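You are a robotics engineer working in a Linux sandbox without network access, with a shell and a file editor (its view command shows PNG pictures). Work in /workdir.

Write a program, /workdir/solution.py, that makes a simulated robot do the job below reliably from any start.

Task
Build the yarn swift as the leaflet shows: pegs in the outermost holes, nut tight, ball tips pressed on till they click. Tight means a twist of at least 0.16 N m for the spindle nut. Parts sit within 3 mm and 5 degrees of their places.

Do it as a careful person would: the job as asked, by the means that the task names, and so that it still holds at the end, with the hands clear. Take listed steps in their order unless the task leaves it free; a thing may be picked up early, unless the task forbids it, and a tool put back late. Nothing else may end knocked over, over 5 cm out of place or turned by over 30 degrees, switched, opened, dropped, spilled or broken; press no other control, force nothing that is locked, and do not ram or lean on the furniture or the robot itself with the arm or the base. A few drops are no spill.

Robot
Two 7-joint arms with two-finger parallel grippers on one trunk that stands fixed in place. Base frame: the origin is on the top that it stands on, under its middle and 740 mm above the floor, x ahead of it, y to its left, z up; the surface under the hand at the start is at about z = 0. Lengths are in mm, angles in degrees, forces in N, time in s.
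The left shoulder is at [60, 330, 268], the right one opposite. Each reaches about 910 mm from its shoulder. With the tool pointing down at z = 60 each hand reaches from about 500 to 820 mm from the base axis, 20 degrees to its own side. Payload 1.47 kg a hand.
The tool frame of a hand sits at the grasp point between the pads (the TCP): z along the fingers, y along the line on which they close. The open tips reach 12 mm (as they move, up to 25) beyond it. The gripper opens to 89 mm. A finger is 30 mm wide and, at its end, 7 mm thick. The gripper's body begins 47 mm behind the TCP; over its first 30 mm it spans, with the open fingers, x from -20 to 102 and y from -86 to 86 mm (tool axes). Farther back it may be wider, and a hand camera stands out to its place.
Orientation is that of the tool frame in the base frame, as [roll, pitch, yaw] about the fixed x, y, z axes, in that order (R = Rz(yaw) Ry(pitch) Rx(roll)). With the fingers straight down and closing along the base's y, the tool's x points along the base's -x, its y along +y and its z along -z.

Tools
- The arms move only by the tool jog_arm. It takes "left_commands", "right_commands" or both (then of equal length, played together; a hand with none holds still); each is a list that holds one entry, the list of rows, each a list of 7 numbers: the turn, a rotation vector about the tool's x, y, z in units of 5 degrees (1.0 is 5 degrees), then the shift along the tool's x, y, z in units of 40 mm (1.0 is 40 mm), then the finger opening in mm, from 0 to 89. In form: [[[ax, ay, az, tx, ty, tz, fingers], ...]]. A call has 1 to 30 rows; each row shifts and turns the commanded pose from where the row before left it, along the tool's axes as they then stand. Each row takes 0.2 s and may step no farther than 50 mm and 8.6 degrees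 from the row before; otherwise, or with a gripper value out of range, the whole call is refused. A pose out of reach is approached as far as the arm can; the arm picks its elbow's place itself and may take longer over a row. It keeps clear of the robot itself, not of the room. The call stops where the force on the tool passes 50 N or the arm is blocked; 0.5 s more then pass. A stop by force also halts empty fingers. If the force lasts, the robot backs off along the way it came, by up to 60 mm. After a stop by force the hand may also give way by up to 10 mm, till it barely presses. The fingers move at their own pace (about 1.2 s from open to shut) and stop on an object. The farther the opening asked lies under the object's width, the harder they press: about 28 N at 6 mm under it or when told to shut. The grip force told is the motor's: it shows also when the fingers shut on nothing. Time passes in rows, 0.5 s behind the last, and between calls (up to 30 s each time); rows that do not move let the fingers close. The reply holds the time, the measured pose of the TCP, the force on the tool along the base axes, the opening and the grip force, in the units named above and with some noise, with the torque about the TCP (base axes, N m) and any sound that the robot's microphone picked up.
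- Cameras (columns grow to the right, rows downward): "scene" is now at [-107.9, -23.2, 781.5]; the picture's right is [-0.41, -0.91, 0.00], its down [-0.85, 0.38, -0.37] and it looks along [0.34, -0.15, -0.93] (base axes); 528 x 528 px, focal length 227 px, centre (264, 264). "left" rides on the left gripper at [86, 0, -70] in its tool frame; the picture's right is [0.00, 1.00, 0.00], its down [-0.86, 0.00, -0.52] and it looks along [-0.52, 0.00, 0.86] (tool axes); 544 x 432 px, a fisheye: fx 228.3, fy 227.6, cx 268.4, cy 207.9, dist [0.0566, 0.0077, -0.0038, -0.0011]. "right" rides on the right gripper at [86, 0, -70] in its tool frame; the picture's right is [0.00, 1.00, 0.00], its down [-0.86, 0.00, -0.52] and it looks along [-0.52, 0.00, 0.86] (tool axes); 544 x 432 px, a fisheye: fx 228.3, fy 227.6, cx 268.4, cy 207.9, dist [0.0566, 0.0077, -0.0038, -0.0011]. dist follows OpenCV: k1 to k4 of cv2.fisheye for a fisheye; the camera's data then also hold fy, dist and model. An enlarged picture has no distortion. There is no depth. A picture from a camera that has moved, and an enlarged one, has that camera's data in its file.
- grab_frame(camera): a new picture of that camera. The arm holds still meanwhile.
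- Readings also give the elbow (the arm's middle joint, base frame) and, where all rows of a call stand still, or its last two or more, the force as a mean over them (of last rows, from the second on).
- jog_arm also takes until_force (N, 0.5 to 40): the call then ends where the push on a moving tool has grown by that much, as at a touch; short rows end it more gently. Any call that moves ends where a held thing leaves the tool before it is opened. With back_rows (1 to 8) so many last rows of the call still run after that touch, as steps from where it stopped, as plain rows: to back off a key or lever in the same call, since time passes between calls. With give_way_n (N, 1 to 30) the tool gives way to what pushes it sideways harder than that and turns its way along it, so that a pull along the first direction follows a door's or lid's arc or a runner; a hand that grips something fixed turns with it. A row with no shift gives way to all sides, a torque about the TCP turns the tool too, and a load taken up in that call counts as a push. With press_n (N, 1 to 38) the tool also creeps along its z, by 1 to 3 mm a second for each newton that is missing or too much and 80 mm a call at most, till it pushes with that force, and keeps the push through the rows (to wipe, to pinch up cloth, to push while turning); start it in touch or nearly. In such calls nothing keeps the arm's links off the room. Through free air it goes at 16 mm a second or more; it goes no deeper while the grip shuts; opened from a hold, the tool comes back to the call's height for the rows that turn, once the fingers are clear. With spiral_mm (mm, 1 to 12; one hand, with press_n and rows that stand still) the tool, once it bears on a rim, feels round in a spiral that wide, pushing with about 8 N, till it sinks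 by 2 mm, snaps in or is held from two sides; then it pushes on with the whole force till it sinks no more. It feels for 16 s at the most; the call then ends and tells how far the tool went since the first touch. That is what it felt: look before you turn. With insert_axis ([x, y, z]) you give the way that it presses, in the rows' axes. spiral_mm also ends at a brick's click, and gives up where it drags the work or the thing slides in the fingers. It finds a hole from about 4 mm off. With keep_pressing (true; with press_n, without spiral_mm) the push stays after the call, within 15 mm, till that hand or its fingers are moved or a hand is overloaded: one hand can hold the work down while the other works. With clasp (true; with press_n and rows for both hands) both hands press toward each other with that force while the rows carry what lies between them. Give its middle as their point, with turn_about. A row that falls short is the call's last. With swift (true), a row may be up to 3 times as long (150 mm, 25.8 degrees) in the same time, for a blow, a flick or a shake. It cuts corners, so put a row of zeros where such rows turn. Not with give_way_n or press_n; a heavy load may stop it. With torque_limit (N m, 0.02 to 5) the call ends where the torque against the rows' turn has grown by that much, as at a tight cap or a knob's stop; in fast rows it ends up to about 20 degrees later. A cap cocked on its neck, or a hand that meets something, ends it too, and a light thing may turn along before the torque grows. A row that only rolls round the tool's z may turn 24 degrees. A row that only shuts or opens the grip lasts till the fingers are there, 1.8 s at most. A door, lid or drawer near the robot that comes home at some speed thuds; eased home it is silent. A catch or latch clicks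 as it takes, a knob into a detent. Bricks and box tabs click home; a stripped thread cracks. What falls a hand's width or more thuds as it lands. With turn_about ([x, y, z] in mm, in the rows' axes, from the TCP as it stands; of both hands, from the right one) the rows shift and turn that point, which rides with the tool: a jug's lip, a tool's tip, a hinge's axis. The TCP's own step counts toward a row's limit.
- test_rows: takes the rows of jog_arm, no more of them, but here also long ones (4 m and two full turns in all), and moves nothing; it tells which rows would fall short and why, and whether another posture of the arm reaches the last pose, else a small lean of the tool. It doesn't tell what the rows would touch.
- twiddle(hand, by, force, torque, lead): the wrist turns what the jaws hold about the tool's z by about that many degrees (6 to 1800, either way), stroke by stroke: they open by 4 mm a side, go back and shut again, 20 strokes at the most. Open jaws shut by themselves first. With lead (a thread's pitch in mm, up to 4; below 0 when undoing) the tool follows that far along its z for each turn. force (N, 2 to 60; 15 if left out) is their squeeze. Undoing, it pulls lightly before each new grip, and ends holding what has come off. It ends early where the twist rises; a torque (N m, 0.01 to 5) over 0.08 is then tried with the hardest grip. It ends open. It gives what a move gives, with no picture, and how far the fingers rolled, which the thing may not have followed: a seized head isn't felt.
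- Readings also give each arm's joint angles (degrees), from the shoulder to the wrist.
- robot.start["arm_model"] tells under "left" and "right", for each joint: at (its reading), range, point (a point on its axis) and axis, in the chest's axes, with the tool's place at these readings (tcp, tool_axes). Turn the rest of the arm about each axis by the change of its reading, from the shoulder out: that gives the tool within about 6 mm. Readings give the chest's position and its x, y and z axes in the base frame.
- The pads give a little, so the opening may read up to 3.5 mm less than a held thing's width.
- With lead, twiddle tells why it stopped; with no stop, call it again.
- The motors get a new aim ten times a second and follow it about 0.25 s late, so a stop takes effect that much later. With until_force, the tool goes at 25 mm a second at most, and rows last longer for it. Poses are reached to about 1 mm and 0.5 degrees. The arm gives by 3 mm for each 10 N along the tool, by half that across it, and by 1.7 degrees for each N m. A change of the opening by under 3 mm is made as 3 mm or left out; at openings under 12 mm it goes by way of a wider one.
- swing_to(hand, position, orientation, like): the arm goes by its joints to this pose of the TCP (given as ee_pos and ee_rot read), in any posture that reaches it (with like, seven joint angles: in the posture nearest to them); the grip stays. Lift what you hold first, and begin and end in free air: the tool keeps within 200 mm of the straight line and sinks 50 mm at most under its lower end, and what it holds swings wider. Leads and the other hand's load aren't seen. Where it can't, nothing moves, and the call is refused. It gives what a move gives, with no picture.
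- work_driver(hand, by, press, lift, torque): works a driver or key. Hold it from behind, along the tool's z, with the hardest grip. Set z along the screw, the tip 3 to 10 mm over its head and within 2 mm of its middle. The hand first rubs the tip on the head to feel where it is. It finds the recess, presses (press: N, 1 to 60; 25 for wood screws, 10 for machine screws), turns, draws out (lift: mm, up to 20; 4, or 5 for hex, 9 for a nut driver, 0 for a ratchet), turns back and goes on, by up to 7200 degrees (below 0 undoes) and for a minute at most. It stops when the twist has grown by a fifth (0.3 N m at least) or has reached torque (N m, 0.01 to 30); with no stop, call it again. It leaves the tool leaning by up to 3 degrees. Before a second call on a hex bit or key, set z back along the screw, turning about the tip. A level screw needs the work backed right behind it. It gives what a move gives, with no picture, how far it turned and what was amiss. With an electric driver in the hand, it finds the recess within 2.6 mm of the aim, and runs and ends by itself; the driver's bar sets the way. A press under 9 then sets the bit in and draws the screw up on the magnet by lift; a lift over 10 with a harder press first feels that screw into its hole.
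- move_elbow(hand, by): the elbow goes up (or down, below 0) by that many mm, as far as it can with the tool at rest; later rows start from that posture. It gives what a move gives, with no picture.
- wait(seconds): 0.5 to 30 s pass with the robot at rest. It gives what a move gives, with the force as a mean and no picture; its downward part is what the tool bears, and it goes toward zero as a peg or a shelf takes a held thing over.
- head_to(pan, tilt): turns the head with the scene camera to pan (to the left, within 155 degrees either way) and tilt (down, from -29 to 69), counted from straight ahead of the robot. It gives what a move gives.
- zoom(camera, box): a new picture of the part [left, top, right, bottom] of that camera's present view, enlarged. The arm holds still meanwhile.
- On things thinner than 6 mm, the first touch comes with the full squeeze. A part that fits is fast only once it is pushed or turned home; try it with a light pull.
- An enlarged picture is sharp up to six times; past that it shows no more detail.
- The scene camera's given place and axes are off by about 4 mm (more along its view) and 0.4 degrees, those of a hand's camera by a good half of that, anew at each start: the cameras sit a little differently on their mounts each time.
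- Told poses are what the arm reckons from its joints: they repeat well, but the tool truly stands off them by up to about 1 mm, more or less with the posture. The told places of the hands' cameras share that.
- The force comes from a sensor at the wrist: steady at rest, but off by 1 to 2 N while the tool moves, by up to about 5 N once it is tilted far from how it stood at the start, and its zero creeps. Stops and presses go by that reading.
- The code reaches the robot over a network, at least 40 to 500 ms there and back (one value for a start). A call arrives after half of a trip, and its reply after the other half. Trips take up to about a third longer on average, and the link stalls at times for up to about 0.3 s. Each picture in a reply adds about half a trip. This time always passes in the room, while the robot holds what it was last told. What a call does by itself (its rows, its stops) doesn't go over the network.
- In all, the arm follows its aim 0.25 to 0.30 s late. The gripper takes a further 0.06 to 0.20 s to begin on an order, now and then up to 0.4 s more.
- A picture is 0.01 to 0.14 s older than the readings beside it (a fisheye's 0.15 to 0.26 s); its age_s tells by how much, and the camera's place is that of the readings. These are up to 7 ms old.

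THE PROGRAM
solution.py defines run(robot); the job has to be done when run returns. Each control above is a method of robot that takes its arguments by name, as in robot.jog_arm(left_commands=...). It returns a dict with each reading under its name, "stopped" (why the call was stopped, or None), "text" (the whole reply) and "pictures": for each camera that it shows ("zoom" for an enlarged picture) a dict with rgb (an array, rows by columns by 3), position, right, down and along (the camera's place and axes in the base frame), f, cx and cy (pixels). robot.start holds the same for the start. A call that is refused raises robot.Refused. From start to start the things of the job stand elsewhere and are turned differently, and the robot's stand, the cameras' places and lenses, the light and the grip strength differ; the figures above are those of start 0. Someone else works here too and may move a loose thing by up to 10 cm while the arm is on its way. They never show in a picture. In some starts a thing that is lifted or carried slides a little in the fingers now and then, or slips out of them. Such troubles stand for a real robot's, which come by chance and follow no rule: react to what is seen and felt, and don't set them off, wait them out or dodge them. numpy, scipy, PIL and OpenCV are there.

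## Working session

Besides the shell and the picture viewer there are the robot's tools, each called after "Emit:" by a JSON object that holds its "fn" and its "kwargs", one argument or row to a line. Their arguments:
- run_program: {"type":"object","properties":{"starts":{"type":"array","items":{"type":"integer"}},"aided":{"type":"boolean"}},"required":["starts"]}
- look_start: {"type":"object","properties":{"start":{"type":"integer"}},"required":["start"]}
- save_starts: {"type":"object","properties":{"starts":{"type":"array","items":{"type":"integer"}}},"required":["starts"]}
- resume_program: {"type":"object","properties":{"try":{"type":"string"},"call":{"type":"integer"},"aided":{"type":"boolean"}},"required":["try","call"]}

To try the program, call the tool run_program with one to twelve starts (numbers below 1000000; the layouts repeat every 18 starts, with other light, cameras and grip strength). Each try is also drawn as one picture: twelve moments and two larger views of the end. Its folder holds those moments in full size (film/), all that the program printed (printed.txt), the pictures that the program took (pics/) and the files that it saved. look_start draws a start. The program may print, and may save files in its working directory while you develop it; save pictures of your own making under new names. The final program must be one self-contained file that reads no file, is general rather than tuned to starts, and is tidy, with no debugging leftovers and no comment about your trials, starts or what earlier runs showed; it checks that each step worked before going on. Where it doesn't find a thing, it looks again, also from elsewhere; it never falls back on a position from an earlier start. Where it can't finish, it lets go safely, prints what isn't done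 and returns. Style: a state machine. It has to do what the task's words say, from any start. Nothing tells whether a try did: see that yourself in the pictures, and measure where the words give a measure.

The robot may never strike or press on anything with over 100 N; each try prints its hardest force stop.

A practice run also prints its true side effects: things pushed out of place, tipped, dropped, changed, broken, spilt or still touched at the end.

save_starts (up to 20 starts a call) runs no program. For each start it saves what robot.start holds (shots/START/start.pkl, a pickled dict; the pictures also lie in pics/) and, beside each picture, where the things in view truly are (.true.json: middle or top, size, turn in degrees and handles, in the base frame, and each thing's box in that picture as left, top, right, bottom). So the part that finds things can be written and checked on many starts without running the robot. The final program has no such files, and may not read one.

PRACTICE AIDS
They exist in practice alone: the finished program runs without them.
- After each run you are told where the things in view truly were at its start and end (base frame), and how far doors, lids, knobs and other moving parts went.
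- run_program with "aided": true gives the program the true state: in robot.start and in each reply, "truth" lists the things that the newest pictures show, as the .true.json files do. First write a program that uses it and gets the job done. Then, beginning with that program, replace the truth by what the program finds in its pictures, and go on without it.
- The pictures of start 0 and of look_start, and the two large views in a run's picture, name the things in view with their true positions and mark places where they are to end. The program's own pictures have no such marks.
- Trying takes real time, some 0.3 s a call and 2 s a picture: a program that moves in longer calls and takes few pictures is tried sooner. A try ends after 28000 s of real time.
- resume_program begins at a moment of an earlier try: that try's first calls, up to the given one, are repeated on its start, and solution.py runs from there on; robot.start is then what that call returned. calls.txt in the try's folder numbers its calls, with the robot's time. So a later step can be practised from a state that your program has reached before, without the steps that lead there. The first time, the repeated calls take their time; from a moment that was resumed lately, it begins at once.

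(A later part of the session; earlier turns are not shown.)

```bash
cd /workdir && cat src/50_plan.py
```

```text
# ---------------------------------------------------------------- planning

HOVER, FINGER_PLAY = 70., 14.
ARM_LEVEL = 70.
QUARTERS = (0, 90, 180, 270)
LOWER_ARM, UPPER_ARM = 4, 5

# A step of the leaflet: the part, the step whose part carries it, and its place on that part.
Step = namedtuple('Step', 'name on place')
STEPS = [
    Step('base', None, np.eye(4)),
    Step('foot', 0, upright((0, 0, 0), 90)),
    Step('spacer', 0, frame((0, 0, 22))),
    Step('washer', 0, frame((0, 0, 62))),
    Step('lower arm', 0, frame((0, 0, ARM_LEVEL))),
    Step('upper arm', LOWER_ARM, upright((0, 0, 0), 90)),
    Step('washer', 0, frame((0, 0, ARM_LEVEL + 18))),
    Step('nut', 0, frame((0, 0, ARM_LEVEL + 28))),
    *(Step('peg', arm, upright(flat(yaw) * PEG_RADIUS + UP * 18, yaw))
      for arm in (LOWER_ARM, UPPER_ARM) for yaw in (0, 180)),
    *(Step('ball', peg, frame((0, 0, PEG_SHOULDER))) for peg in range(8, 12)),
]

# How a part is taken: the width between the fingers, the height of the hold, how low the tips
# may go, and the choices of lean, of the place along a bar and of the camera's heading.
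Grip = namedtuple('Grip', 'width height floor leans offsets headings', defaults=((0,), (0,)))
GRIPS = {
    'base': Grip(8.2, 78, 58, (0, 15, 28), (0,), range(0, 180, 15)),
    'foot': Grip(40, 12, 2.5, (0, 12), (68,)),
    'lower arm': Grip(34, 10, 2, (0, 12, -12), (44, 70), (180, 0)),
    'upper arm': Grip(34, 10, 2, (0, 12, -12), (44, 70), (180, 0)),
    'spacer': Grip(38, 34, 27, (0, 12, -12)),
    'washer': Grip(32, 4, 1, (0, 7, -7)),
    'nut': Grip(30.5, 7, 3, (0,)),
    'peg': Grip(14, 62, 45, (0, 15, -15, 30)),
    'ball': Grip(27.8, 10, 1.5, (0, 12, -12)),
}

# hold is the tool's pose in the part's frame; pick and put are the tool's poses in the room.
Move = namedtuple('Move', 'score hand hold pick put')


def holds_of(name):
    """Tool poses in a part's frame, each with its drawback."""
    grip, found = GRIPS[name], []
    for lean, offset, heading in product(grip.leans, grip.offsets, grip.headings):
        a = math.radians(lean)
        beyond = (grip.height - grip.floor - 15 * abs(math.sin(a))) / math.cos(a)
        pose = downward((offset, 0, grip.height), heading, lean) @ frame((0, 0, beyond - tip_reach(grip.width)))
        found.append((pose, abs(lean) * 12 / max(*grip.leans, 1) + offset / 3 - grip.offsets[0] / 3))
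    return found


def turns_of(name):
    return upright((0, 0, 0), np.arange(0., 360, 180 if KINDS[name].length else 15))


def rise_over(name, target):
    """How far over its place a part is brought, so that the camera sees that place."""
    if name in ('peg', 'ball') or target[2, 3] < 1 and name != 'foot':
        return 60.
    return SPINDLE_TOP - target[2, 3] + (30 if KINDS[name].length else 62 if name == 'spacer' else 42)


def ease(room, hand, poses, rise, obstacles, opening):
    """How well a hand can work at each pose and above it: a score and the joint angles."""
    q, ok = hand.chain.inverse(np.concatenate([poses, raised(poses, rise)]))
    gap = np.full(len(q), -1.)
    if ok.any():
        gap[ok] = room.clearance(hand, q[ok], obstacles, gripper_balls(opening))
    gap = gap.reshape(2, -1).min(0)
    q = q[:len(poses)]
    score = np.minimum(gap, 20) - np.maximum(abs(q[:, 6]) - 60, 0) / 20 - np.maximum(abs(q[:, 3] - 104) - 64, 0) / 2
    return np.where(gap > 2, score, -np.inf), q


def moves_for(room, hand, part, target):
    """Ways for one hand to bring a part to a target pose, the best first."""
    obstacles = room.obstacles(hand, without=[part])
    opening, turns = GRIPS[part.name].width + FINGER_PLAY, turns_of(part.name)
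    below = [p for p in room.parts if p.fitted and norm(place_of(p.pose)[:2] - place_of(target)[:2]) < 10]
    beside = room.obstacles(hand, without=[part] + below)
    found = []
    for hold, drawback in holds_of(part.name):
        picks, puts = part.pose @ turns @ hold, target @ turns @ hold
        pick_scores, pick_q = ease(room, hand, picks, HOVER, obstacles, opening)
        if pick_scores.max() == -np.inf:
            continue
        put_scores, put_q = ease(room, hand, puts, rise_over(part.name, target), beside, opening)
        scores = pick_scores[:, None] + put_scores - abs(pick_q[:, None, 6] - put_q[:, 6]) / 40 - drawback
        for i, j in zip(*np.unravel_index(np.argsort(-scores, None)[:4], scores.shape)):
            if scores[i, j] > -np.inf:
                found.append(Move(scores[i, j], hand, hold, picks[i], puts[j]))
    return sorted(found, key=lambda move: -move.score)


def can_carry(room, part, move, target):
    """Whether a free way leads from where a part is lifted to where it is lowered."""
    ends = np.stack([raised(move.pick, HOVER), raised(move.put, rise_over(part.name, target))])
    q = move.hand.chain.inverse(ends)[0]
    balls = np.vstack([gripper_balls(GRIPS[part.name].width), placed(inv(move.hold), part_balls(part.name))])
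    obstacles = room.obstacles(move.hand, without=[part])
    return (room.clearance(move.hand, q, obstacles, balls).min() > 1
            and room.route(move.hand, q[0], q[1], obstacles, balls) is not None)


def best_move(room, hand, parts, target):
    """The best way for a hand to bring one of the parts to the target: the part and the move."""
    options = [(part, move) for part in parts for move in moves_for(room, hand, part, target)]
    options.sort(key=lambda option: -option[1].score)
    return next((option for option in options[:8] if can_carry(room, *option, target)), None)


def rank_sites(room, hand):
    """Poses for the base foot around where it lies, by the room that they leave the swift and the hand."""
    base, = room.named('base')
    grid = np.stack(np.meshgrid(np.arange(-100., 241, 10), np.arange(-200., 201, 10), np.arange(-85., 86, 5)), -1).reshape(-1, 3)
    sites = upright(place_of(base.pose) + grid * [1, 1, 0], yaw_of(base.pose) + grid[:, 2])
    fixed = room.walls() + MAST + room.columns()
    lying = fixed + room.shapes(p for p in room.parts if p is not base)
    standing = fixed + room.shapes(room.named('leaflet', 'rack'))
    standing += [post(*place_of(p.pose)[:2], 60 if p.kind.length else 30, 0, 200)
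                 for p in room.named('lower arm', 'upper arm', 'washer', 'nut', 'peg', 'ball')]

    def cross(radii, z, radius):
        return np.array([(*(flat(yaw) * r)[:2], z, radius) for yaw in QUARTERS for r in radii])

    ends = placed(sites, cross([PEG_RADIUS], 0, 0))[..., :2]
    spans = norm(ends - hand.chain.shoulder[:2])
    score = np.minimum.reduce([norm(place_of(sites)[:, :2] - hand.chain.shoulder[:2]) - 195,
                               spans.min(1) - 130, 620 - spans.max(1), ends[..., 0].min(1) - 60,
                               ends[..., 1].min(1) - room.table_sides[0], room.table_sides[1] - ends[..., 1].max(1)])
    for obstacles, balls in ((lying, cross(range(30, 140, 26), 11, 22)),
                             (standing, np.vstack([cross(range(80, 210, 25), 78, 19), cross([PEG_RADIUS], 170, 25)]))):
        open_ = score > 0
        score[open_] = np.minimum(score[open_], gaps(obstacles, placed(sites[open_], balls)))
    score = np.minimum(score, 45) - norm(grid[:, :2]) / 60 - abs(grid[:, 2]) / 40 - 999 * (score < 5)
    while score.max() > -100:
        best = score.argmax()
        yield sites[best]
        score[norm((grid - grid[best]) * [1, 1, 2]) < 35] = -999


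def resting_places(room, near):
    """Poses on the table with room for the fingers around them, the nearest first."""
    right, left = room.table_sides
    spots = np.stack(np.meshgrid(np.arange(60., 520, 30), np.arange(right + 60, left - 60, 30), [0.]), -1).reshape(-1, 3)
    column = np.array([(0, 0, z, 60) for z in (10, 70, 130)])
    spots = spots[gaps(MAST + room.columns() + room.shapes(room.parts), placed(frame(spots), column)) > 0]
    return frame(spots[np.argsort(norm(spots - near))])


def best_relay(room, worker, parts, target):
    """How the other hand can bring one of the parts within the worker's reach: the part, the move and the place."""
    helper, = (hand for hand in room.hands if hand is not worker)
    for part in parts:
        near = (place_of(part.pose) + place_of(target)) / 2
        for spot in resting_places(room, near)[:60:4]:
            found = best_move(room, helper, [part], spot)
            if found and moves_for(room, worker, Part(part.name, spot), target):
                return *found, spot
    return None


def rehearse(room, hand, site):
    """How many of the steps a hand can do with the base at a site."""
    room, built = copy(room), []
    room.parts = [copy(part) for part in room.parts]
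    for step in STEPS:
        target = site if step.on is None else built[step.on].pose @ step.place
        spare = [part for part in room.named(step.name) if not part.fitted]
        found = best_move(room, hand, spare, target)
        if not found and (spare[0].kind.length or not any(
                moves_for(room, hand, Part(step.name, spot), target) for spot in resting_places(room, place_of(site))[:60:10])):
            break
        part = found[0] if found else spare[0]
        part.pose, part.fitted = target, True
        built.append(part)
    return len(built)
```

```bash
cd /workdir && cat src/60_job.py
```

```text
# ---------------------------------------------------------------- the job

TABLE_LENGTH = 1400.
SURVEY_BOX, SURVEY_LEVEL = [130, 0, 410, 245], 430.
# Sets of places to look down from: x, and the distances from the table's right edge.
VIEWS = ((310, (260, 710, 1160)), (250, (170, 520, 870, 1220)), (380, (330, 620, 910, 1200)))
ARM_END = [Block(-60, 20, 33.6, -18, 0), Bore(0, 0, 5.15)]
PEG_END = [Drum(80, 7, PEG_SHOULDER, 7, 'top'), *STUD]
SEEN = .45
NUT_PITCH, NUT_TWIST = 1.25, .23
TRIES = 7


class Job:
    """The state machine. Each state is a method that returns the next one."""

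    def __init__(self, robot):
        readings = {key: value for key, value in robot.start.items() if key != 'pictures'}
        self.hands = [Hand(robot, name, readings) for name in ('left', 'right')]
        self.room = Room(self.hands, table_sides([Picture(robot.start['pictures']['scene'])]))
        self.built, self.parked = [], set()
        self.worker = self.site = self.part = self.move = self.target = None
        self.hand, self.free_level = self.hands[0], 0.
        self.aside, self.surveys, self.troubles = False, 0, 0

    @property
    def step(self):
        return STEPS[len(self.built)]

    # -- moving

    def park(self, hand):
        if hand.name in self.parked:
            return
        foot = hand.chain.shoulder * [1, 1, 0]
        for azimuth in np.sign(foot[1]) * np.array([60, 30, 0]):
            pose = downward(foot + flat(azimuth) * 250 + UP * 560, azimuth)
            if self.room.clearance(hand, hand.chain.inverse(pose)[0], self.room.walls(), gripper_balls(89))[0] > 25:
                break
        self.room.travel(hand, pose)
        self.parked.add(hand.name)

    def send(self, hand, pose):
        """Brings a hand to a pose in free air, with the other one out of the way."""
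        for other in self.hands:
            if other is not hand:
                self.park(other)
        self.parked.discard(hand.name)
        self.hand, self.free_level = hand, 0.
        self.room.travel(hand, pose)
        self.free_level = pose[2, 3]

    def aim_at(self, target):
        self.move = self.move._replace(put=target @ inv(self.target) @ self.move.put)
        self.target = target

    def seat_pose(self):
        """The tool's pose with the held part in its place."""
        return self.move.put @ inv(self.move.hold) @ inv(self.hand.load_pose)

    def touch_down(self, goal, step=1., force=3.):
        """Lowers the hand till it touches. Tells how far over the goal that was, or None."""
        hand = self.hand
        stopped = hand.glide(raised(hand.aim, goal[2, 3] - 4 - hand.pose[2, 3]), step, until_force=force)
        return hand.pose[2, 3] - goal[2, 3] if stopped else None

    def enter(self, rim, depth):
        """Leads the held part in by depth from the tool pose at which it meets the spindle."""
        hand = self.hand
        hand.home_in(raised(rim, 4))
        if self.touch_down(raised(rim, 4 - depth), 1., 8) is not None:
            hand.jog([hand.aim] * 2, press_n=8, spiral_mm=5, insert_axis=(-UP @ hand.aim[:3, :3]).tolist())
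        if hand.pose[2, 3] > rim[2, 3] - depth + 2 or not hand.holding:
            raise Trouble(f'the {self.part.name} did not go over the spindle')

    def start_push(self, seat, rim, free):
        """Leads the hand from over the rim to the height at which the fit gets tight, and takes up the cross's play."""
        self.hand.home_in(raised(seat, rim + 3))
        self.hand.move(raised(self.hand.aim, free - rim - 3), 1)
        return Push(self.hand, place_of(self.built[LOWER_ARM].pose), seat, free)

    # -- measuring

    def measure(self, part):
        """Measures a part that lies under the hand. A bar may turn out to be its twin."""
        kind = part.kind
        middle = place_of(part.pose) + UP * (50 if part.name == 'base' else kind.top / 2)
        picture = self.hand.look(middle, 70 if kind.length else max(kind.width, kind.top * .8) / 2 + 20)

        def fitted(name):
            return fit([picture], KINDS[name].solids + SPINDLE * (name == 'base'), part.pose,
                       (8, 8, 0, 0, 0, 3 * bool(kind.length)), (15, 15, 0))

        name = part.name
        if kind.length:
            notched, plain = TWINS[kind.patch]
            mouth = [Notch(kind.width / 2 + 1.8, kind.width, kind.top)]
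            name = notched if shows(picture, mouth, fitted(notched).pose) > .5 else plain
        found = fitted(name)
        centre = SPINDLE if name == 'base' else KINDS[name].solids[-1:]
        if found.support < SEEN or kind.length and shows(picture, centre, found.pose) < SEEN:
            raise Trouble(f'the {part.name} is not where it was seen')
        if name != part.name:
            twin, = self.room.named(name)
            if twin.fitted:
                raise Trouble(f'the {part.name} is not recognised')
            twin.name, part.name = part.name, name
        for along in self.room.racked() + self.room.named('rack') if name == 'peg' else []:
            along.pose = along.pose if along is part else shifted(along.pose, place_of(found.pose - part.pose))
        part.pose = found.pose

    def measure_load(self):
        """Measures how the hand holds its part."""
        hand = self.hand
        kind, pose = hand.load.kind, hand.pose @ hand.load_pose
        pictures = [hand.look(place_of(pose) + UP * min(kind.top / 2, 15), 45 if kind.length else kind.width / 2 + 22)]
        if kind.length:
            pictures.append(hand.look(carry(pose, (kind.length / 4 + 40, 0, kind.top)), 60))
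        found = fit(pictures, kind.solids, pose, (3, .4, 0, 0, 0, 0), (5, 0, 0))
        slipped = fit(pictures, kind.solids, pose, (3, .4, 1.5, .3, 2, .3 * bool(kind.length)), (5, 0, 3))
        if slipped.support > found.support + .1:
            found = slipped
        if kind.length:
            found = fit(pictures[:1], kind.solids[-1:], found.pose, (2, 1, 0, 0, 0, 0), (2, 0, 0))
        if found.support < SEEN:
            raise Trouble(f'the {hand.load.name} is not in the fingers as it was taken')
        hand.load_pose = inv(hand.pose) @ found.pose

    def measure_seat(self):
        """Measures the spindle, hole or stud that the present part goes onto."""
        step, carrier = self.step, self.built[self.step.on]
        if step.name == 'peg':
            pose, solids, height = carrier.pose @ step.place, ARM_END, 0
        elif step.name == 'ball':
            pose, solids, height = carrier.pose, PEG_END, PEG_TOP - 5
        else:
            pose, solids, height = self.built[0].pose, SPINDLE, SPINDLE_TOP - 4
        found = fit([self.hand.look(place_of(pose) + UP * height, 26)], solids, pose,
                    (5, 5, 0, 0, 0, 2 * (step.name == 'peg')), (11, 11, 0))
        if found.support < SEEN:
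            raise Trouble(f'the place for the {step.name} is not where it was')
        shift = place_of(found.pose - pose)
        target = shifted(carrier.pose @ step.place, shift)
        if step.name in ('peg', 'ball'):
            hub = place_of(self.built[LOWER_ARM].pose)
            self.turn_cross(wrap(heading_of(place_of(found.pose) - hub) - heading_of(place_of(pose) - hub)))
        else:
            self.shift_swift(shift)
        self.aim_at(target)

    def shift_swift(self, by):
        for part in self.built:
            part.pose = shifted(part.pose, by)

    def turn_cross(self, by):
        hub = place_of(self.built[LOWER_ARM].pose)
        for part in self.built[LOWER_ARM:]:
            part.pose = upright(hub, by) @ frame(-hub) @ part.pose

    # -- states

    def survey(self):
        """Looks down on the whole table."""
        right, pictures = self.room.table_sides[0], []
        x, ys = VIEWS[self.surveys % len(VIEWS)]
        self.surveys += 1
        for y in right + np.array(ys):
            self.send(min(self.hands, key=lambda h: abs(h.chain.shoulder[1] - y)), downward((x, y, SURVEY_LEVEL), 0))
            pictures.append(self.hand.zoom(SURVEY_BOX))
        right = min(right, table_sides(pictures)[0])
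        self.room.table_sides = right, right + TABLE_LENGTH
        self.room.take_stock(pictures)
        if self.room.missing():
            raise Trouble(f'the {self.room.missing()[0].name} was not found')
        if self.worker is None:
            leaflet, = self.room.named('leaflet')
            near, far = sorted(self.room.named('base', 'foot'), key=lambda p: norm(place_of(p.pose - leaflet.pose)))
            near.name, far.name = 'base', 'foot'
        return self.choose if self.built else self.plan_site

    def search(self):
        """Looks down on the place where a part went missing."""
        last = self.room.missing()[0].misses
        if last:
            right, left = self.room.table_sides
            y = np.clip(last[-1][1, 3], right + 200, left - 200)
            self.send(min(self.hands, key=lambda h: abs(h.chain.shoulder[1] - y)), downward((310, y, SURVEY_LEVEL), 0))
            self.room.take_stock([self.hand.zoom(SURVEY_BOX)])
        return self.survey if self.room.missing() else self.choose if self.built else self.plan_site

    def plan_site(self):
        """Picks the hand that builds, and a place for the base that leaves room for every step."""
        base, = self.room.named('base')
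        self.worker = min(self.hands, key=lambda h: norm(h.chain.shoulder - place_of(base.pose)))
        for hand in self.hands:
            if hand is not self.worker:
                self.park(hand)
        most = 0
        for site in islice(rank_sites(self.room, self.worker), 8):
            steps = rehearse(self.room, self.worker, site)
            if steps > most:
                self.site, most = site, steps
            if most == len(STEPS):
                break
        if not most:
            raise Trouble('there is no room to build the swift')
        return self.choose

    def choose(self):
        """Picks a part for the next step, and the way to take it."""
        if len(self.built) == len(STEPS):
            return self.finish
        step, self.part = self.step, None
        for hand in self.hands:
            if hand is not self.worker:
                self.park(hand)
        self.target = self.site if step.on is None else self.built[step.on].pose @ step.place
        spare = [part for part in self.room.named(step.name) if not part.fitted]
        found = best_move(self.room, self.worker, spare, self.target)
        self.aside = found is None
        if found:
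            self.part, self.move = found
            return self.approach
        self.park(self.worker)
        found = best_relay(self.room, self.worker, spare, self.target)
        if found is None:
            raise Trouble(f'the {step.name} cannot be brought to its place')
        self.part, self.move, self.target = found
        return self.approach

    def approach(self):
        hand, part = self.move.hand, self.part
        self.send(hand, raised(self.move.pick, HOVER))
        hand.set_fingers(GRIPS[part.name].width + FINGER_PLAY)
        name, before = part.name, part.pose
        self.measure(part)
        if part.name != name:
            return self.plan_site if name == 'base' else self.choose
        self.move = self.move._replace(pick=part.pose @ inv(before) @ self.move.pick)
        return self.pick

    def pick(self):
        hand, part, pick = self.hand, self.part, self.move.pick
        hand.move(raised(pick, 45))
        hand.move(raised(pick, 10), 6, until_force=8)
        hand.home_in(raised(pick, 4), .6)
        hand.move(raised(hand.aim, pick[2, 3] - hand.pose[2, 3]), 2)
        hand.set_fingers(0)
        if abs(hand.width + 1.5 - GRIPS[part.name].width) > 3.5:
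            raise Trouble(f'the fingers did not close on the {part.name}')
        miss = place_of(inv(hand.pose) @ pick) * [1, 0, 1]
        hand.load, hand.load_pose = part, frame(miss) @ inv(self.move.hold)
        hand.move(raised(hand.aim, 24), 4)
        hand.move(raised(hand.aim, HOVER - 24), 12)
        return self.bring

    def bring(self):
        part = self.part
        if not self.aside and self.built:
            self.aim_at(self.built[self.step.on].pose @ self.step.place)
        self.send(self.hand, raised(self.move.put, rise_over(part.name, self.target)))
        if not self.hand.holding:
            raise Trouble(f'the {part.name} has left the fingers')
        if self.aside or part.name == 'base':
            return self.set_down
        self.measure_load()
        if not part.kind.length:
            self.measure_seat()
        return {'nut': self.screw_on, 'peg': self.plug_in, 'ball': self.press_on}.get(part.name, self.thread_on)

    def set_down(self):
        seat = self.seat_pose()
        self.hand.move(raised(seat, 24))
        self.touch_down(raised(seat, 10), 4, 5)
        self.touch_down(seat)
        return self.release

    def thread_on(self):
        """Slides a part down the spindle."""
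        hand, seat = self.hand, self.seat_pose()
        rim = raised(seat, SPINDLE_TOP - self.target[2, 3])
        if self.part.name in ('foot', 'upper arm'):
            rim = raised(rim, -self.part.kind.top / 2)
        self.enter(rim, 6)
        for _ in range(4):
            if hand.pose[2, 3] > seat[2, 3] + 8:
                self.touch_down(raised(seat, 9), 2.5, 6)
            over = self.touch_down(seat, 1.2, 4)
            if over is None or over < 2.5:
                return self.release
        raise Trouble(f'the {self.part.name} did not go down to its place')

    def screw_on(self):
        hand = self.hand
        self.enter(raised(self.seat_pose(), SPINDLE_TOP - self.target[2, 3]), 6)
        self.touch_down(raised(hand.aim, -6), .6, 3)
        for _ in range(5):
            stopped = hand.call('twiddle', hand=hand.name, by=1800, force=15, torque=.07, lead=NUT_PITCH)['stopped']
            hand.aim, hand.opening = hand.pose, hand.width
            if stopped:
                return self.tighten
        raise Trouble('the nut does not come to a stop')

    def tighten(self):
        hand = self.hand
        hand.move(downward([*place_of(self.target)[:2], place_of(self.seat_pose())[2]], yaw_of(hand.pose)), 2)
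        rest = hand.reading('ft_torque')[2]
        hand.set_fingers(0)
        for _ in range(20):
            hand.jog([hand.aim @ upright((0, 0, 0), turn) for turn in (1.5, 3)])
            if hand.reading('ft_torque')[2] - rest > NUT_TWIST:
                return self.release
        raise Trouble('the nut does not get tight')

    def plug_in(self):
        """Pushes a peg into its hole till the force rises past what the sliding took."""
        push, sliding = self.start_push(self.seat_pose(), PEG_STEM, 11), 0.
        while push.force < (6 if push.height > PEG_STEM - 3 else 26) and push.height > -4:
            if push.height > 2:
                sliding = max(sliding, push.force)
            elif push.force > sliding + 5:
                break
            push.deepen(2)
        push.ease_off()
        if push.height > PEG_STEM - 3:
            raise Trouble('the peg missed its hole')
        return self.release if -4 < push.height < 2 else self.press_home

    def press_on(self):
        """Pushes a ball onto its stud, as hard as the fingers hold it."""
        stud = PEG_TOP - PEG_SHOULDER
        push = self.start_push(self.seat_pose(), stud, 7)
        while not push.clicked and push.force < (6 if push.height > stud - 3 else 9) and push.height > -1:
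            push.deepen(1.6)
        push.ease_off()
        if push.height > stud - 3:
            raise Trouble('the ball missed its stud')
        return self.release if push.clicked else self.press_home

    def press_home(self):
        """Presses a peg or a ball the rest of its way with the shut fingertips."""
        hand, part = self.hand, self.part
        self.let_go()
        hand.set_fingers(0)
        seat = downward(place_of(self.target) + UP * (part.kind.top + SHUT_TIP), yaw_of(hand.pose))
        push = self.start_push(seat, 8, 5)
        while not push.clicked and push.force < (24 if part.name == 'peg' else 34) and push.height > -5:
            push.deepen(2)
        push.ease_off()
        hand.move(raised(hand.aim, 30), 10)
        if not push.clicked and push.height > 1.5:
            raise Trouble(f'the {part.name} does not go home')
        return self.release

    def let_go(self):
        hand, part = self.hand, self.part
        if hand.load:
            part.pose = upright(place_of(self.target), yaw_of(hand.pose @ hand.load_pose))
        hand.set_fingers(GRIPS[part.name].width + 12)
        hand.load = None
        top = self.target[2, 3] + part.kind.top
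        hand.move(raised(hand.aim, max(top, SPINDLE_TOP) + 50 - hand.pose[2, 3]), 15)

    def release(self):
        self.let_go()
        if self.aside:
            return self.choose
        return self.calibrate if self.part.name == 'base' else self.check

    def calibrate(self):
        """Measures the base from several sides, which also corrects the place of the hand's camera."""
        hand, base = self.hand, self.part
        hand.set_fingers(70)
        azimuth = heading_of(place_of(base.pose) - hand.chain.shoulder)
        tip, pictures = place_of(base.pose) + UP * SPINDLE_TOP, []
        for turn, back, height in ((-110, 0, 55), (0, 0, 55), (110, 0, 55), (70, 70, 45)):
            self.send(hand, downward(tip + UP * height - flat(azimuth + turn) * back, azimuth + turn))
            pictures.append(hand.look(tip - UP * 50, 50))
        hand.mount, pose = fit_mount(pictures, base.kind.solids + SPINDLE, base.pose)
        base.pose = upright(place_of(pose) * [1, 1, 0], yaw_of(pose))
        return self.tick_off

    def check(self):
        """Looks whether the part sits in its place."""
        hand, part = self.hand, self.part
        kind = part.kind
        if part.name in ('peg', 'ball'):
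            picture = hand.look(place_of(part.pose) + UP * kind.top * .6, 45)
        else:
            picture = hand.look(place_of(part.pose) + UP * (kind.top + SPINDLE_TOP - part.pose[2, 3]) / 2, 60 if kind.length else 40)
            spindle = fit([picture], SPINDLE, self.built[0].pose, (3, 3, 0, 0, 0, 0), (5, 5, 0))
        found = fit([picture], kind.solids[:1] if part.name == 'peg' else kind.solids, part.pose, (3, 3, 0, 0, 0, 3 * bool(kind.length)), (5, 5, 0))
        if part.name == 'peg':
            fit([picture], PEG_END, part.pose, (3, 3, 0, 0, 0, 0), (9, 9, 0))
        if kind.length:
            part.pose = upright(place_of(part.pose), yaw_of(found.pose))
        return self.tick_off

    def tick_off(self):
        self.part.fitted, self.troubles = True, 0
        self.built.append(self.part)
        return self.measure_cross if self.part.name == 'nut' else self.choose

    def measure_cross(self):
        """Measures how the cross is turned."""
        hand, upper = self.worker, self.built[UPPER_ARM]
        if not hand.load:
            hand.set_fingers(70)
        azimuth = heading_of(place_of(upper.pose) - hand.chain.shoulder)
        heading = azimuth + wrap(yaw_of(upper.pose) - azimuth, 180)
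        self.send(hand, downward(place_of(upper.pose) + UP * (170 if hand.load else 130), heading))
        picture = hand.look(place_of(upper.pose) + flat(heading) * 70, 200)
        solids = upper.kind.solids[:-1]
        found = fit([picture], solids, best_turn(picture, solids, upper.pose, 44), (1, 1, 0, 0, 0, 2), (0, 0, 0))
        self.turn_cross(wrap(yaw_of(found.pose) - yaw_of(upper.pose)))
        return self.bring if hand.load else self.choose

    def recover(self):
        """Gets the hand into free air. It tries again with what it still holds, or looks for the part."""
        hand, part = self.hand, self.part
        held = hand.holding
        if not held and hand.opening < 20:
            hand.set_fingers(GRIPS[part.name].width + FINGER_PLAY if part else 60)
        hand.glide(raised(hand.aim, max(self.free_level - hand.pose[2, 3], 15)), 6)
        if held and hand.holding:
            if self.troubles % 2 == 0 and part.name != 'peg':
                self.move, self.target, self.aside = self.move._replace(put=self.move.pick), part.pose, True
            return self.measure_cross if part.name in ('peg', 'ball') and not self.aside else self.bring
        hand.load, self.part = None, None
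        if part and not part.fitted:
            (self.room.named('rack')[0] if part.name == 'peg' else part).lose()
        return self.search if self.room.missing() else self.choose if self.built else self.survey

    def give_up(self):
        """Sets down what the hand holds, and tells what is left."""
        hand = self.hand
        print('Not done:', ', '.join(step.name for step in STEPS[len(self.built):]) or 'clearing the hands')
        with suppress(Trouble):
            hand.glide(raised(hand.aim, max(self.free_level - hand.pose[2, 3], 15)), 6)
            if hand.holding:
                self.send(hand, raised(self.move.pick, HOVER))
                self.touch_down(self.move.pick, 3, 5)
        with suppress(Trouble):
            hand.load = None
            hand.set_fingers(hand.width + FINGER_PLAY)
            hand.glide(raised(hand.aim, HOVER), 10)
            self.park(hand)

    def finish(self):
        for hand in self.hands:
            self.park(hand)
        print('The yarn swift is built.')

    def run(self, state):
        while state:
            try:
                state = state()
            except Trouble as trouble:
                print(trouble)
                self.troubles += 1
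                state = self.recover if self.troubles < TRIES else self.give_up


def run(robot):
    job = Job(robot)
    job.run(job.survey)
```

```bash
cd /workdir && cat dev/build.py dev/trailer.py dev/lib.py tmp/reh.py dev/lg.sh; ls runs; nproc
```

```text
import sys,glob,re,base64,zlib
# build.py final | dev [rundir call [experiment.py]]
src=''.join(open(f).read() for f in sorted(glob.glob('/workdir/src/*.py')))
if sys.argv[1]!='final':
    states=re.findall(r'    def (\w+)\(self\):',src[src.index('# -- states'):])
    states=[s for s in states if s not in('seat_pose','let_go')]
    res=None
    if len(sys.argv)>2:
        c=int(sys.argv[3]); res=(c,base64.b64encode(zlib.compress(open(glob.glob(f'/workdir/runs/{sys.argv[2]}*/state_{c:04d}.pkl')[0],'rb').read())).decode())
    src+=f'\n_STATES={states}\n_RESUME={res!r}\n'+open('/workdir/dev/trailer.py').read()
    if len(sys.argv)>4: src+=open(sys.argv[4]).read()
compile(src,'solution.py','exec'); open('/workdir/solution.py','w').write(src)


# ======== development wrapper
import builtins, pickle, io, base64, zlib, time, traceback, os
np.set_printoptions(precision=1, suppress=True, linewidth=200)
_log = open('log.txt', 'w')
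def log(*a): builtins.print(*a, file=_log, flush=True)
def print(*a): log('PRINT', *a); builtins.print(*a)
_G = globals(); _N = {'calls': 0, 'fits': 0, 'sheet': []}
class _Proxy:
    def __init__(s, r): s._r = r; s.start = r.start; s.Refused = r.Refused
    def __getattr__(s, name):
        def f(**k):
            _N['calls'] += 1
            h = k.get('hand') or k.get('camera') or ('left' if 'left_commands' in k else 'right')
            try: o = getattr(s._r, name)(**k)
            except s.Refused as e: log(' ', _N['calls'], name, 'REFUSED', e); raise
            if name in ('zoom', 'grab_frame'): return o
            ex = {a: b for a, b in k.items() if 'commands' not in a and a not in ('hand', 'position', 'orientation', 'like')}
            g = lambda w: np.array(o[h + '_' + w])
            txt = [l for l in o['text'].split('\n') if l.strip() and not l.startswith(('left_', 'right_', 'chest', 'head pan', 'time_s', 'right joints', 'left joints'))]
            log(' ', _N['calls'], '%.0fs' % o['time_s'], name[:5], h[0], len(k[h + '_commands'][0]) if name == 'jog_arm' else '', ex or '', g('ee_pos'), g('ee_rot'), 'F', g('contact_force'), 'T', (g('ft_torque') * 100).round().astype(int), 'w', g('width'), g('finger_force'), *[t[:22] if 'changed by as much' in t else t for t in txt])
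            return o
        return f
class _P(pickle.Pickler):
    def persistent_id(s, o):
        if isinstance(o, _Proxy): return 'robot'
        if isinstance(o, type) and _G.get(o.__name__) is o: return o.__name__
class _U(pickle.Unpickler):
    def persistent_load(s, i): return s.robot if i == 'robot' else _G[i]
def _draw(p, solids, pose, text):
    im = p.rgb.astype(np.uint8)[..., ::-1].copy()
    for u in Trace(p, solids, pose).pixels: cv2.circle(im, tuple(int(v * 16) for v in u), 24, (0, 255, 0), -1, cv2.LINE_AA, 4)
    cv2.putText(im, text, (4, 28), 0, .9, (0, 255, 255), 2); return im
_fit = fit
def fit(pictures, solids, guess, spread, search, **k):
    r = _fit(pictures, solids, guess, spread, search, **k); _N['fits'] += 1
    who = traceback.extract_stack()[-2].name
    if who.startswith('<'): who = traceback.extract_stack()[-3].name
    log('  fit', _N['fits'], who, 'sup %.2f' % r.support, 'n', len(r.traces[0].points), 'at', place_of(r.pose), 'd', place_of(inv(guess) @ r.pose), turn_between(guess, r.pose))
    cv2.imwrite('fit_%03d.jpg' % _N['fits'], _draw(pictures[0], solids, r.pose, '%d %s %.2f' % (_N['fits'], who, r.support)))
    _FITS.append((_N['fits'], _N['calls'], [(p.told, p.pose, p.gripper) for p in pictures], guess, r.pose, spread, search, [(type(x).__name__, tuple(x)) for x in solids])); pickle.dump(_FITS, open('fits.pkl', 'wb'))
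    return r
_FITS = []
_shows = shows
def shows(*a):
    r = _shows(*a); log('  shows %.2f' % r); return r
_fit_mount = fit_mount
def fit_mount(*a):
    m, p = _fit_mount(*a); log('  mount', place_of(m), (turn_between(np.eye(4), m) * 10), 'body', place_of(p), yaw_of(p)); return m, p
def _wrap(name):
    f = getattr(Job, name)
    def g(self):
        if not _N.get('depth'):
            b = io.BytesIO(); _P(b).dump((self, name)); open('state_%04d.pkl' % _N['calls'], 'wb').write(b.getvalue())
        log('STATE', name, 'call', _N['calls'], 'built', len(self.built), self.part.name if self.part else '')
        try: return f(self)
        except Trouble as t: log('TROUBLE', t); raise
    g.__name__ = name; setattr(Job, name, g)
import inspect, re
for _n in _STATES: _wrap(_n)
_run = run
def run(robot):
    r = _Proxy(robot)
    try:
        if _RESUME:
            u = _U(io.BytesIO(zlib.decompress(base64.b64decode(_RESUME[1])))); u.robot = r; job, name = u.load(); _N['calls'] = _RESUME[0]
            if 'experiment' in _G: return experiment(job, name)
            if hasattr(job, 'run'): return job.run(getattr(job, name))
            state = getattr(job, name)
            while state: state = state()
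        else: _run(r)
    except Exception:
        log(traceback.format_exc()); builtins.print(traceback.format_exc()[-400:])
import glob, json, sys, time, pickle, os
for _f in sorted(glob.glob('/workdir/src/*.py')): exec(compile(open(_f).read(), _f, 'exec'))
np.set_printoptions(precision=2, suppress=True, linewidth=160)
def load(f):
    c=json.load(open(f[:-4]+'.json'))
    for k in ('position','right','down','along','dist'):
        if k in c: c[k]=np.array(c[k],float)
    c['rgb']=cv2.imread(f)[...,::-1].copy(); return c
def pic(run,i,mount=np.eye(4)): return Picture(load(glob.glob(f'/workdir/runs/{run}*/pics/{i:03d}_*.png')[0]),mount)
def draw(p,solids,pose,text=''):
    im=p.rgb.astype(np.uint8)[...,::-1].copy(); t=Trace(p,solids,pose)
    for u in t.pixels: cv2.circle(im,tuple(int(v*16) for v in u),22,(0,255,0),-1,cv2.LINE_AA,4)
    cv2.putText(im,text,(4,22),0,.7,(0,255,255),2); return im
def sheet(ims,cols,size,out='/workdir/tmp/a.png'):
    ims=[cv2.resize(i,(size,size*i.shape[0]//i.shape[1]),interpolation=cv2.INTER_AREA) for i in ims]
    ims+=[0*ims[0]]*(-len(ims)%cols)
    cv2.imwrite(out,np.vstack([np.hstack(ims[i:i+cols]) for i in range(0,len(ims),cols)]))
class FakeRobot:
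    class Refused(Exception): pass
    def __init__(s,st): s.start=pickle.load(open(f'/workdir/shots/{st}/start.pkl','rb'))
def fake_room(st):
    r=FakeRobot(st); rd={k:v for k,v in r.start.items() if k!='pictures'}
    hands=[Hand(r,n,rd) for n in('left','right')]; room=Room(hands,pickle.load(open('/workdir/tmp/sides.pkl','rb'))[st]); room.parts=[]
    L=pickle.load(open('/workdir/tmp/layouts.pkl','rb'))[st]
    for k,v in L.items():
        v=sorted(v,key=lambda p:p[1,3]); names={'foot':['base','foot'],'arm':['lower arm','upper arm']}.get(k,[k]*4)
        room.parts+=[Part(n,p) for n,p in zip(names,v)]
    room.parts+=[Part('peg',L['rack'][0]@frame((x,0,22))) for x in RACK_PLACES]
    return room
def topview(room,extra=(),text=''):
    im=np.full((300,620,3),255,np.uint8); y0=room.table_sides[1]+60
    def px(p): return (int((y0-p[1])*.4),int((650-p[0])*.4))
    def box(o,c):
        h=np.array(o.half,float)
        if h[0]==0: cv2.circle(im,px(place_of(o.pose)),int(o.radius*.4),c,1)
        else: cv2.polylines(im,[cv2.convexHull(np.array([px(carry(o.pose,h*[a,b,d])) for a in(-1,1) for b in(-1,1) for d in(-1,1)]))],True,c,1)
    for o in room.walls()+MAST+room.columns(): box(o,(0,0,0))
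    for p in room.parts:
        for o in obstacles_of(p.name,p.pose): box(o,(0,0,200) if p.name=='ball' else (150,80,0))
    for n,p in extra:
        for o in obstacles_of(n,p): box(o,(0,160,0))
    cv2.putText(im,text,(4,18),0,.55,(0,0,0),1); return im
def state(run,call):
    G=globals()
    class U(pickle.Unpickler):
        def persistent_load(s,i): return None if i=='robot' else G[i]
    return U(open(glob.glob(f'/workdir/runs/{run}*/state_{call:04d}.pkl')[0],'rb')).load()[0]
def logged(run,n):
    """picture, solids, guess, result of a logged fit"""
    d=glob.glob(f'/workdir/runs/{run}*')[0]
    rec=[r for r in pickle.load(open(d+'/fits.pkl','rb')) if r[0]==n][0]; told,pose,gr=rec[2][0]
    best=None
    for f in glob.glob(d+'/pics/*zoom.json'):
        c=json.load(open(f)); e=norm(np.array(c['position'])-place_of(told))+norm(np.array(c['along'])-told[:3,2])*50
        if e<.5:
            P=Picture(load(f[:-5]+'.png'),inv(told)@pose,gr); k=(abs(P.project(carry(rec[4],[0,0,np.mean([s[1][0] if s[0]=='Drum' else 10 for s in rec[7]])]))-272).max())
            if best is None or k<best[0]: best=(k,P)
    return best[1],[globals()[a](*b) for a,b in rec[7]],rec[3],rec[4]
from scipy.spatial import cKDTree
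def dims(factory,views,free=None):
    """views: (picture, pose, free axes 'xyz')"""
    d=np.array(factory.__defaults__,float); d0=d.copy(); poses=[v[1] for v in views]
    for it in range(7):
        T=[]
        for k,(P,_,ax) in enumerate(views):
            r=fit([P],factory(*d),poses[k],[5*('x' in ax),5*('y' in ax),5*('z' in ax),0,0,0],(3*('x' in ax),3*('y' in ax),0) if it==0 else (0,0,0)); poses[k]=r.pose
            t=Trace(P,factory(*d),r.pose); t.snap(P.slopes(1.3),1.4 if it<3 else .6); T.append(t)
        def res(v):
            out=[]
            for k,(P,_,ax) in enumerate(views):
                t=T[k]; X=poses[k]@frame(v[len(d)+3*k:][:3]*[a in ax for a in 'xyz']); eye=carry(inv(X),place_of(P.pose))
                pts,tg=(np.vstack(a) for a in zip(*(e for s in factory(*v[:len(d)]) for e in s.edges(eye))))
                _,j=cKDTree(pts).query(t.points); pts,tg=pts[j],tg[j]
                u=P.project(carry(X,pts)); n=unit((P.project(carry(X,pts+.1*tg))-u)[:,::-1]*[1,-1]); n*=np.sign(np.sum(n*t.normals,1))[:,None]
                out.append(t.weights*np.sum((u-t.edges)*n,1)/t.scale)
            return np.concatenate(out)
        v=np.r_[d,np.zeros(3*len(views))]; r=res(v); J=np.clip(np.stack([(res(v+1e-3*e)-r)/1e-3 for e in np.eye(len(v))],1),-4,4); w=1/(1+(r/.3)**2)
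        v=v-np.linalg.solve(J.T@(w[:,None]*J)+.3*np.eye(len(v)),J.T@(w*r)); d=v[:len(d)]
        poses=[X@frame(v[len(d)+3*k:][:3]) for k,X in enumerate(poses)]
    print(factory.__name__,dict(zip(factory.__code__.co_varnames,d.round(2).tolist())))
    ims=[]
    for (P,G,ax),X in zip(views,poses):
        r=fit([P],factory(*d),X,[5,5,5,0,0,0],(0,0,0)); print('  ',place_of(X),place_of(inv(G)@X),'free',place_of(inv(X)@r.pose),'%.2f'%r.support); ims.append(draw(P,factory(*d),X))
    return ims
exec(open('dev/lib.py').read())
def park(room,h):
    for az in ((60,30,0) if h.name=='left' else (-60,-30,0)):
        P=downward(h.chain.shoulder*[1,1,0]+flat(az)*250+UP*560,az); q,ok=h.chain.inverse(P)
        if ok[0] and room.clearance(h,q,room.walls(),gripper_balls(89))[0]>25: break
    h.readings[h.name+'_joint angles']=q[0]
for st in map(int,sys.argv[1:]):
  room=fake_room(st); base=room.named('base')[0]
  for h in room.hands: park(room,h)
  hand=min(room.hands,key=lambda h:norm(h.chain.shoulder-place_of(base.pose))); s=''; t=time.time()
  for site in islice(rank_sites(room,hand),8):
    n=rehearse(room,hand,site); s+=f' {n}'
    if n==16: break
  print(st,s,place_of(site)[:2].round(),'%.0f'%yaw_of(site),'%.0fs'%(time.time()-t),flush=True)
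#!/bin/bash
# lg.sh run [from-pattern]
sed 's/  */ /g; s/\[ /[/g; s/ \]/]/g; s/until_force/uf/; s/jog_a/j/' /workdir/runs/$1/log.txt | grep -v "^ File\|^ ~\|^ state\|^ try\|^ else\|^ raise\|^Traceback\|^ while" | cut -c1-${2:-220}
001_start0
003_start0
004_start17
005_start17
006_start17
007_start17
008_start17
009_start0
009_start1
009_start2
009_start3
009_start4
009_start5
009_start6
009_start7
009_start8
010_start10
010_start11
010_start12
010_start13
010_start14
010_start15
010_start16
010_start17
010_start9
011_start12
012_start12
013_start16
013_start3
014_start16
015_start16
016_start16
017_start16
018_start16
019_start16
020_start16
021_start16
022_start16
023_start16
024_start16
025_start16
026_start16
027_start16
028_start16
029_start0
029_start1
029_start16
029_start2
029_start3
030_start2
2
```

```bash
cd /workdir && dev/lg.sh 029_start16 200 | head -90; cat runs/029_start16/printed.txt | tail -20
```

```text
STATE survey call 0 built 0 
 1 2s swing l [456.4 369.7 453.4] [-179.7 0.2 -59.9] F [0.1 0. -0.1] T [-1 1 1] w 88.7 0.1
 2 5s swing l [184.2 546.6 559.6] [-180. -0.2 60.] F [-0.2 0.2 0.] T [-3 -3 0] w 88.7 0.1
 3 8s swing r [310.2 -639.7 429.8] [179.8 -0.1 -0.2] F [-0.1 0.1 0.] T [-1 0 0] w 88.7 0.1
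 5 11s swing r [394.7 -395. 434.6] [-179.9 -0.2 -0.3] F [-0.1 -0.1 0.2] T [2 -1 0] w 88.7 0.1
 6 13s swing r [309.8 -189.7 429.4] [180. -0.2 -0.2] F [0. -0.1 0.] T [2 1 1] w 88.7 0.0
 8 15s swing r [324.1 -403.6 499.5] [-180. 0. -30.] F [-0.4 -0.1 -0.2] T [1 -5 0] w 88.7 0.1
 9 17s swing r [184.5 -547.1 560.3] [179.9 0. -59.9] F [0. 0. -0.2] T [2 -1 0] w 88.7 0.1
 10 20s swing l [309.8 259.8 429.7] [-180. 0. 0.] F [0.1 0.3 0.] T [-4 2 1] w 88.7 0.0
STATE plan_site call 11 built 0 
 12 31s swing l [300. 428.3 500.1] [-179.9 0.1 30.] F [-0.4 -0.1 -0.2] T [1 -5 1] w 88.7 0.1
 13 33s swing l [184.8 546.6 559.7] [179.9 0. 59.9] F [0. 0.1 0.1] T [-3 0 0] w 88.7 0.1
STATE choose call 13 built 0 
STATE approach call 13 built 0 base
 14 37s swing r [330.4 -404.7 370.6] [178.5 7.5 -6.9] F [0.1 0.2 0.2] T [-5 -1 1] w 88.7 0.0
 15 39s swing r [240.5 -233.6 156.5] [-179.9 14.9 48.4] F [0.2 0.1 -0.2] T [-1 3 0] w 88.7 0.1
 16 41s j r 2 [240.6 -233.8 156.5] [-179.8 14.9 48.2] F [0. 0. -0.3] T [-1 1 0] w 21.9 0.1
 fit 1 fitted sup 0.84 n 364 at [236.7 -237.7 0.] d [-1.3 2.9 0.] [0. 0. 0.1]
 shows 1.00
 fit 2 fitted sup 0.84 n 364 at [236.7 -237.7 0.] d [-1.3 2.9 0.] [0. 0. 0.1]
 shows 0.91
STATE pick call 17 built 0 base
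 18 42s j r 1 [237.8 -236.3 131.5] [-179.8 15. 48.2] F [0.3 0.2 -0.3] T [-4 5 0] w 21.9 0.0
 19 45s j r 6 {'uf': 8} [238. -236.5 96.1] [-179.8 15. 48.2] F [-0.1 0.3 0.1] T [-4 -1 1] w 21.9 0.1
 20 46s j r 1 [238.3 -236.4 98.4] [-179.9 14.8 48.2] F [-0.2 0. -0.3] T [-1 -2 1] w 21.9 0.1
 21 47s j r 2 [238.2 -236.3 90.4] [-179.8 14.9 48.2] F [0.2 0. 0.] T [-1 4 -1] w 21.9 0.0
 22 48s j r 3 [238.1 -236.2 85.6] [-179.8 14.9 48.2] F [0.1 0.1 -0.2] T [-3 2 0] w 21.9 0.1
 23 50s j r 2 [238.1 -236.3 85.7] [-179.9 14.9 48.2] F [0.4 -0.5 -0.1] T [-3 0 -1] w 8.0 27.8
 24 52s j r 6 [238.1 -235.8 109.9] [-179.8 14.9 48.2] F [0.1 0.1 -2.5] T [-3 3 -1] w 8.0 27.7
 25 54s j r 4 [237.7 -236.4 157.] [-179.9 14.8 48.3] F [0.1 0. 0.] T [-1 1 0] w 7.1 1.1
STATE bring call 25 built 0 base
 26 55s swing r [237.8 -236.2 155.6] [-179.8 14.9 48.2] F [0.2 -0.1 -0.1] T [1 2 -1] w 0.0 22.2 stopped (right hand): the held thing left the tool; the commanded pose is now the measured one
TROUBLE the right arm was stopped: stopped (right hand): the held thing left the tool; the commanded pose is now the measured one
PRINT the right arm was stopped: stopped (right hand): the held thing left the tool; the commanded pose is now the measured one
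STATE recover call 26 built 0 base
 27 57s j r 2 [237.8 -236.2 155.6] [-179.8 14.9 48.2] F [0.1 -0.1 -0.1] T [0 2 0] w 21.9 0.0
 28 58s j r 3 [237.8 -236.2 171.] [-179.8 14.9 48.2] F [0.3 0. -0.3] T [-1 4 -1] w 21.9 0.1
STATE search call 28 built 0 
 29 60s swing r [309.8 -237.3 430.5] [-179.8 0.1 -0.2] F [0.3 -0.1 -0.1] T [0 4 1] w 21.9 0.0
STATE survey call 30 built 0 
 31 64s swing r [390.2 -465.8 443.7] [-179.9 0.2 -0.1] F [0. 0.2 -0.3] T [-2 0 1] w 21.9 0.1
 32 67s swing r [250.7 -739.3 429.6] [-180. -0.1 0.1] F [-0.1 0.1 -0.1] T [-1 -1 0] w 21.9 0.1
 34 70s swing r [250. -390.9 429.9] [-179.8 -0.1 0.1] F [-0.1 0.1 -0.2] T [0 0 0] w 21.9 0.0
 36 73s swing r [249.8 -39.9 430.2] [179.9 -0.1 0.1] F [0.3 0. 0.] T [1 5 0] w 21.9 0.0
 38 76s swing r [366.3 -337.4 499.3] [179.8 0. -30.] F [0. 0.3 -0.1] T [-5 0 1] w 21.9 0.0
 39 78s swing r [185.2 -545.9 560.1] [179.9 -0.1 -60.1] F [0.3 -0.2 0.4] T [4 3 0] w 21.9 0.1
 40 81s swing l [249.8 309.6 429.5] [179.8 -0.1 -0.1] F [0.2 0.1 0.] T [-1 4 1] w 88.7 0.0
TROUBLE the base was not found
PRINT the base was not found
STATE recover call 41 built 0 
 42 87s j l 3 [250. 310.1 445.1] [179.7 -0.1 0.] F [-0.3 0.5 -0.1] T [-8 -5 1] w 88.7 0.0
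STATE search call 42 built 0 
 43 89s swing l [184.7 546.6 560.5] [-179.9 0. 60.1] F [-0.3 0.1 -0.4] T [-2 -6 1] w 88.7 0.1
 44 92s swing r [307. -418.6 500.5] [-180. 0.1 -30.] F [0.1 -0.3 -0.3] T [5 3 0] w 21.9 0.0
 45 94s swing r [309.9 -237.5 430.3] [-180. 0.2 0.1] F [0.1 -0.2 0.2] T [3 2 0] w 21.9 0.0
STATE survey call 46 built 0 
 47 98s swing r [380.3 -579.1 430.] [179.9 0. 0.] F [0. -0.2 -0.3] T [5 1 1] w 21.9 0.0
 49 101s swing r [380.8 -290.3 429.6] [179.9 0.1 0.] F [-0.1 0.1 0.] T [1 -1 0] w 21.9 0.1
 51 104s swing r [381. -1.5 430.6] [179.9 0. 0.] F [-0.1 -0.3 -0.2] T [4 0 0] w 21.9 0.0
 53 108s swing r [419.9 -372. 505.9] [179.6 0. -30.1] F [0.4 -0.1 -0.3] T [2 8 1] w 21.9 0.0
 54 110s swing r [184.9 -546.1 559.8] [-180. -0.1 -59.8] F [-0.3 -0.1 -0.2] T [1 -3 1] w 21.9 0.1
 55 112s swing l [379.7 289.6 429.5] [-180. 0. 0.1] F [-0.2 0.2 0.] T [-4 -2 2] w 88.7 0.2
STATE plan_site call 56 built 0 
 57 118s swing l [184.5 546.3 560.3] [179.9 -0.1 59.8] F [-0.1 0.1 -0.3] T [-2 -2 1] w 88.7 0.2
STATE choose call 57 built 0 
STATE approach call 57 built 0 base
 58 122s swing r [337.3 -411.2 373.2] [-179.9 -0.1 -20.3] F [-0.2 -0.1 0.1] T [0 -2 1] w 21.9 0.1
 59 124s swing r [268.7 -228.3 153.2] [-179.9 -0.2 18.8] F [-0.1 -0.2 0.] T [2 -1 0] w 21.9 0.0
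 60 126s j r 2 [268.6 -228.2 153.1] [180. -0.2 18.8] F [0.1 -0.4 -0.1] T [5 2 0] w 21.9 0.1
 fit 3 fitted sup 0.27 n 352 at [271.1 -220.7 0.] d [5.9 -4.6 0.] [0. 0. 0.3]
 shows 0.32
 fit 4 fitted sup 0.39 n 193 at [274. -228.8 0.] d [-2.6 -4.7 0.] [0. 0. 0.3]
TROUBLE the base is not where it was seen
PRINT the base is not where it was seen
STATE recover call 61 built 0 base
 62 128s j r 3 [268.5 -227.7 168.] [180. -0.2 18.9] F [-0.1 -0.2 -0.3] T [3 0 0] w 21.9 0.0
STATE search call 62 built 0 
 63 130s swing r [310.4 -228.3 430.4] [-179.9 -0.1 0.] F [-0.4 -0.4 -0.2] T [4 -6 0] w 21.9 0.0
STATE survey call 64 built 0 
 65 134s swing r [310.6 -649.5 430.1] [-179.9 -0.1 0.1] F [0.2 0. -0.4] T [0 3 1] w 21.9 0.0
 67 137s swing r [394.9 -403.3 435.7] [-179.9 0. 0.1] F [0.2 0.1 -0.3] T [-1 3 0] w 21.9 0.1
 68 139s swing r [309.2 -200.5 429.7] [179.9 -0.1 0.1] F [0.2 0.3 -0.1] T [-3 3 1] w 21.9 0.0
 70 142s swing r [320.5 -405.5 499.8] [179.8 0. -29.9] F [0.3 -0.2 -0.2] T [3 6 0] w 21.9 0.1
 71 144s swing r [184.9 -546.1 559.7] [180. 0. -60.] F [0.2 0.2 -0.2] T [-2 3 1] w 21.9 0.0
 72 146s swing l [302.9 424.3 499.6] [180. 0.2 29.9] F [0. 0.2 -0.2] T [-4 -1 1] w 88.7 0.1
 73 148s swing l [309.3 249.6 429.6] [180. 0.3 -0.3] F [0. 0.1 0.3] T [-3 0 1] w 88.7 0.0
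TROUBLE the base was not found
PRINT the base was not found
STATE recover call 74 built 0 
 75 152s j l 3 [309.8 250.1 445.3] [179.9 0.3 -0.1] F [-0.1 0.1 -0.2] T [-2 -3 1] w 88.7 0.0
the right arm was stopped: stopped (right hand): the held thing left the tool; the commanded pose is now the measured one
the base was not found
the base is not where it was seen
the base was not found
the base was not found
the base is not where it was seen
the base was not found
Not done: base, foot, spacer, washer, lower arm, upper arm, washer, nut, peg, peg, peg, peg, ball, ball, ball, ball
```

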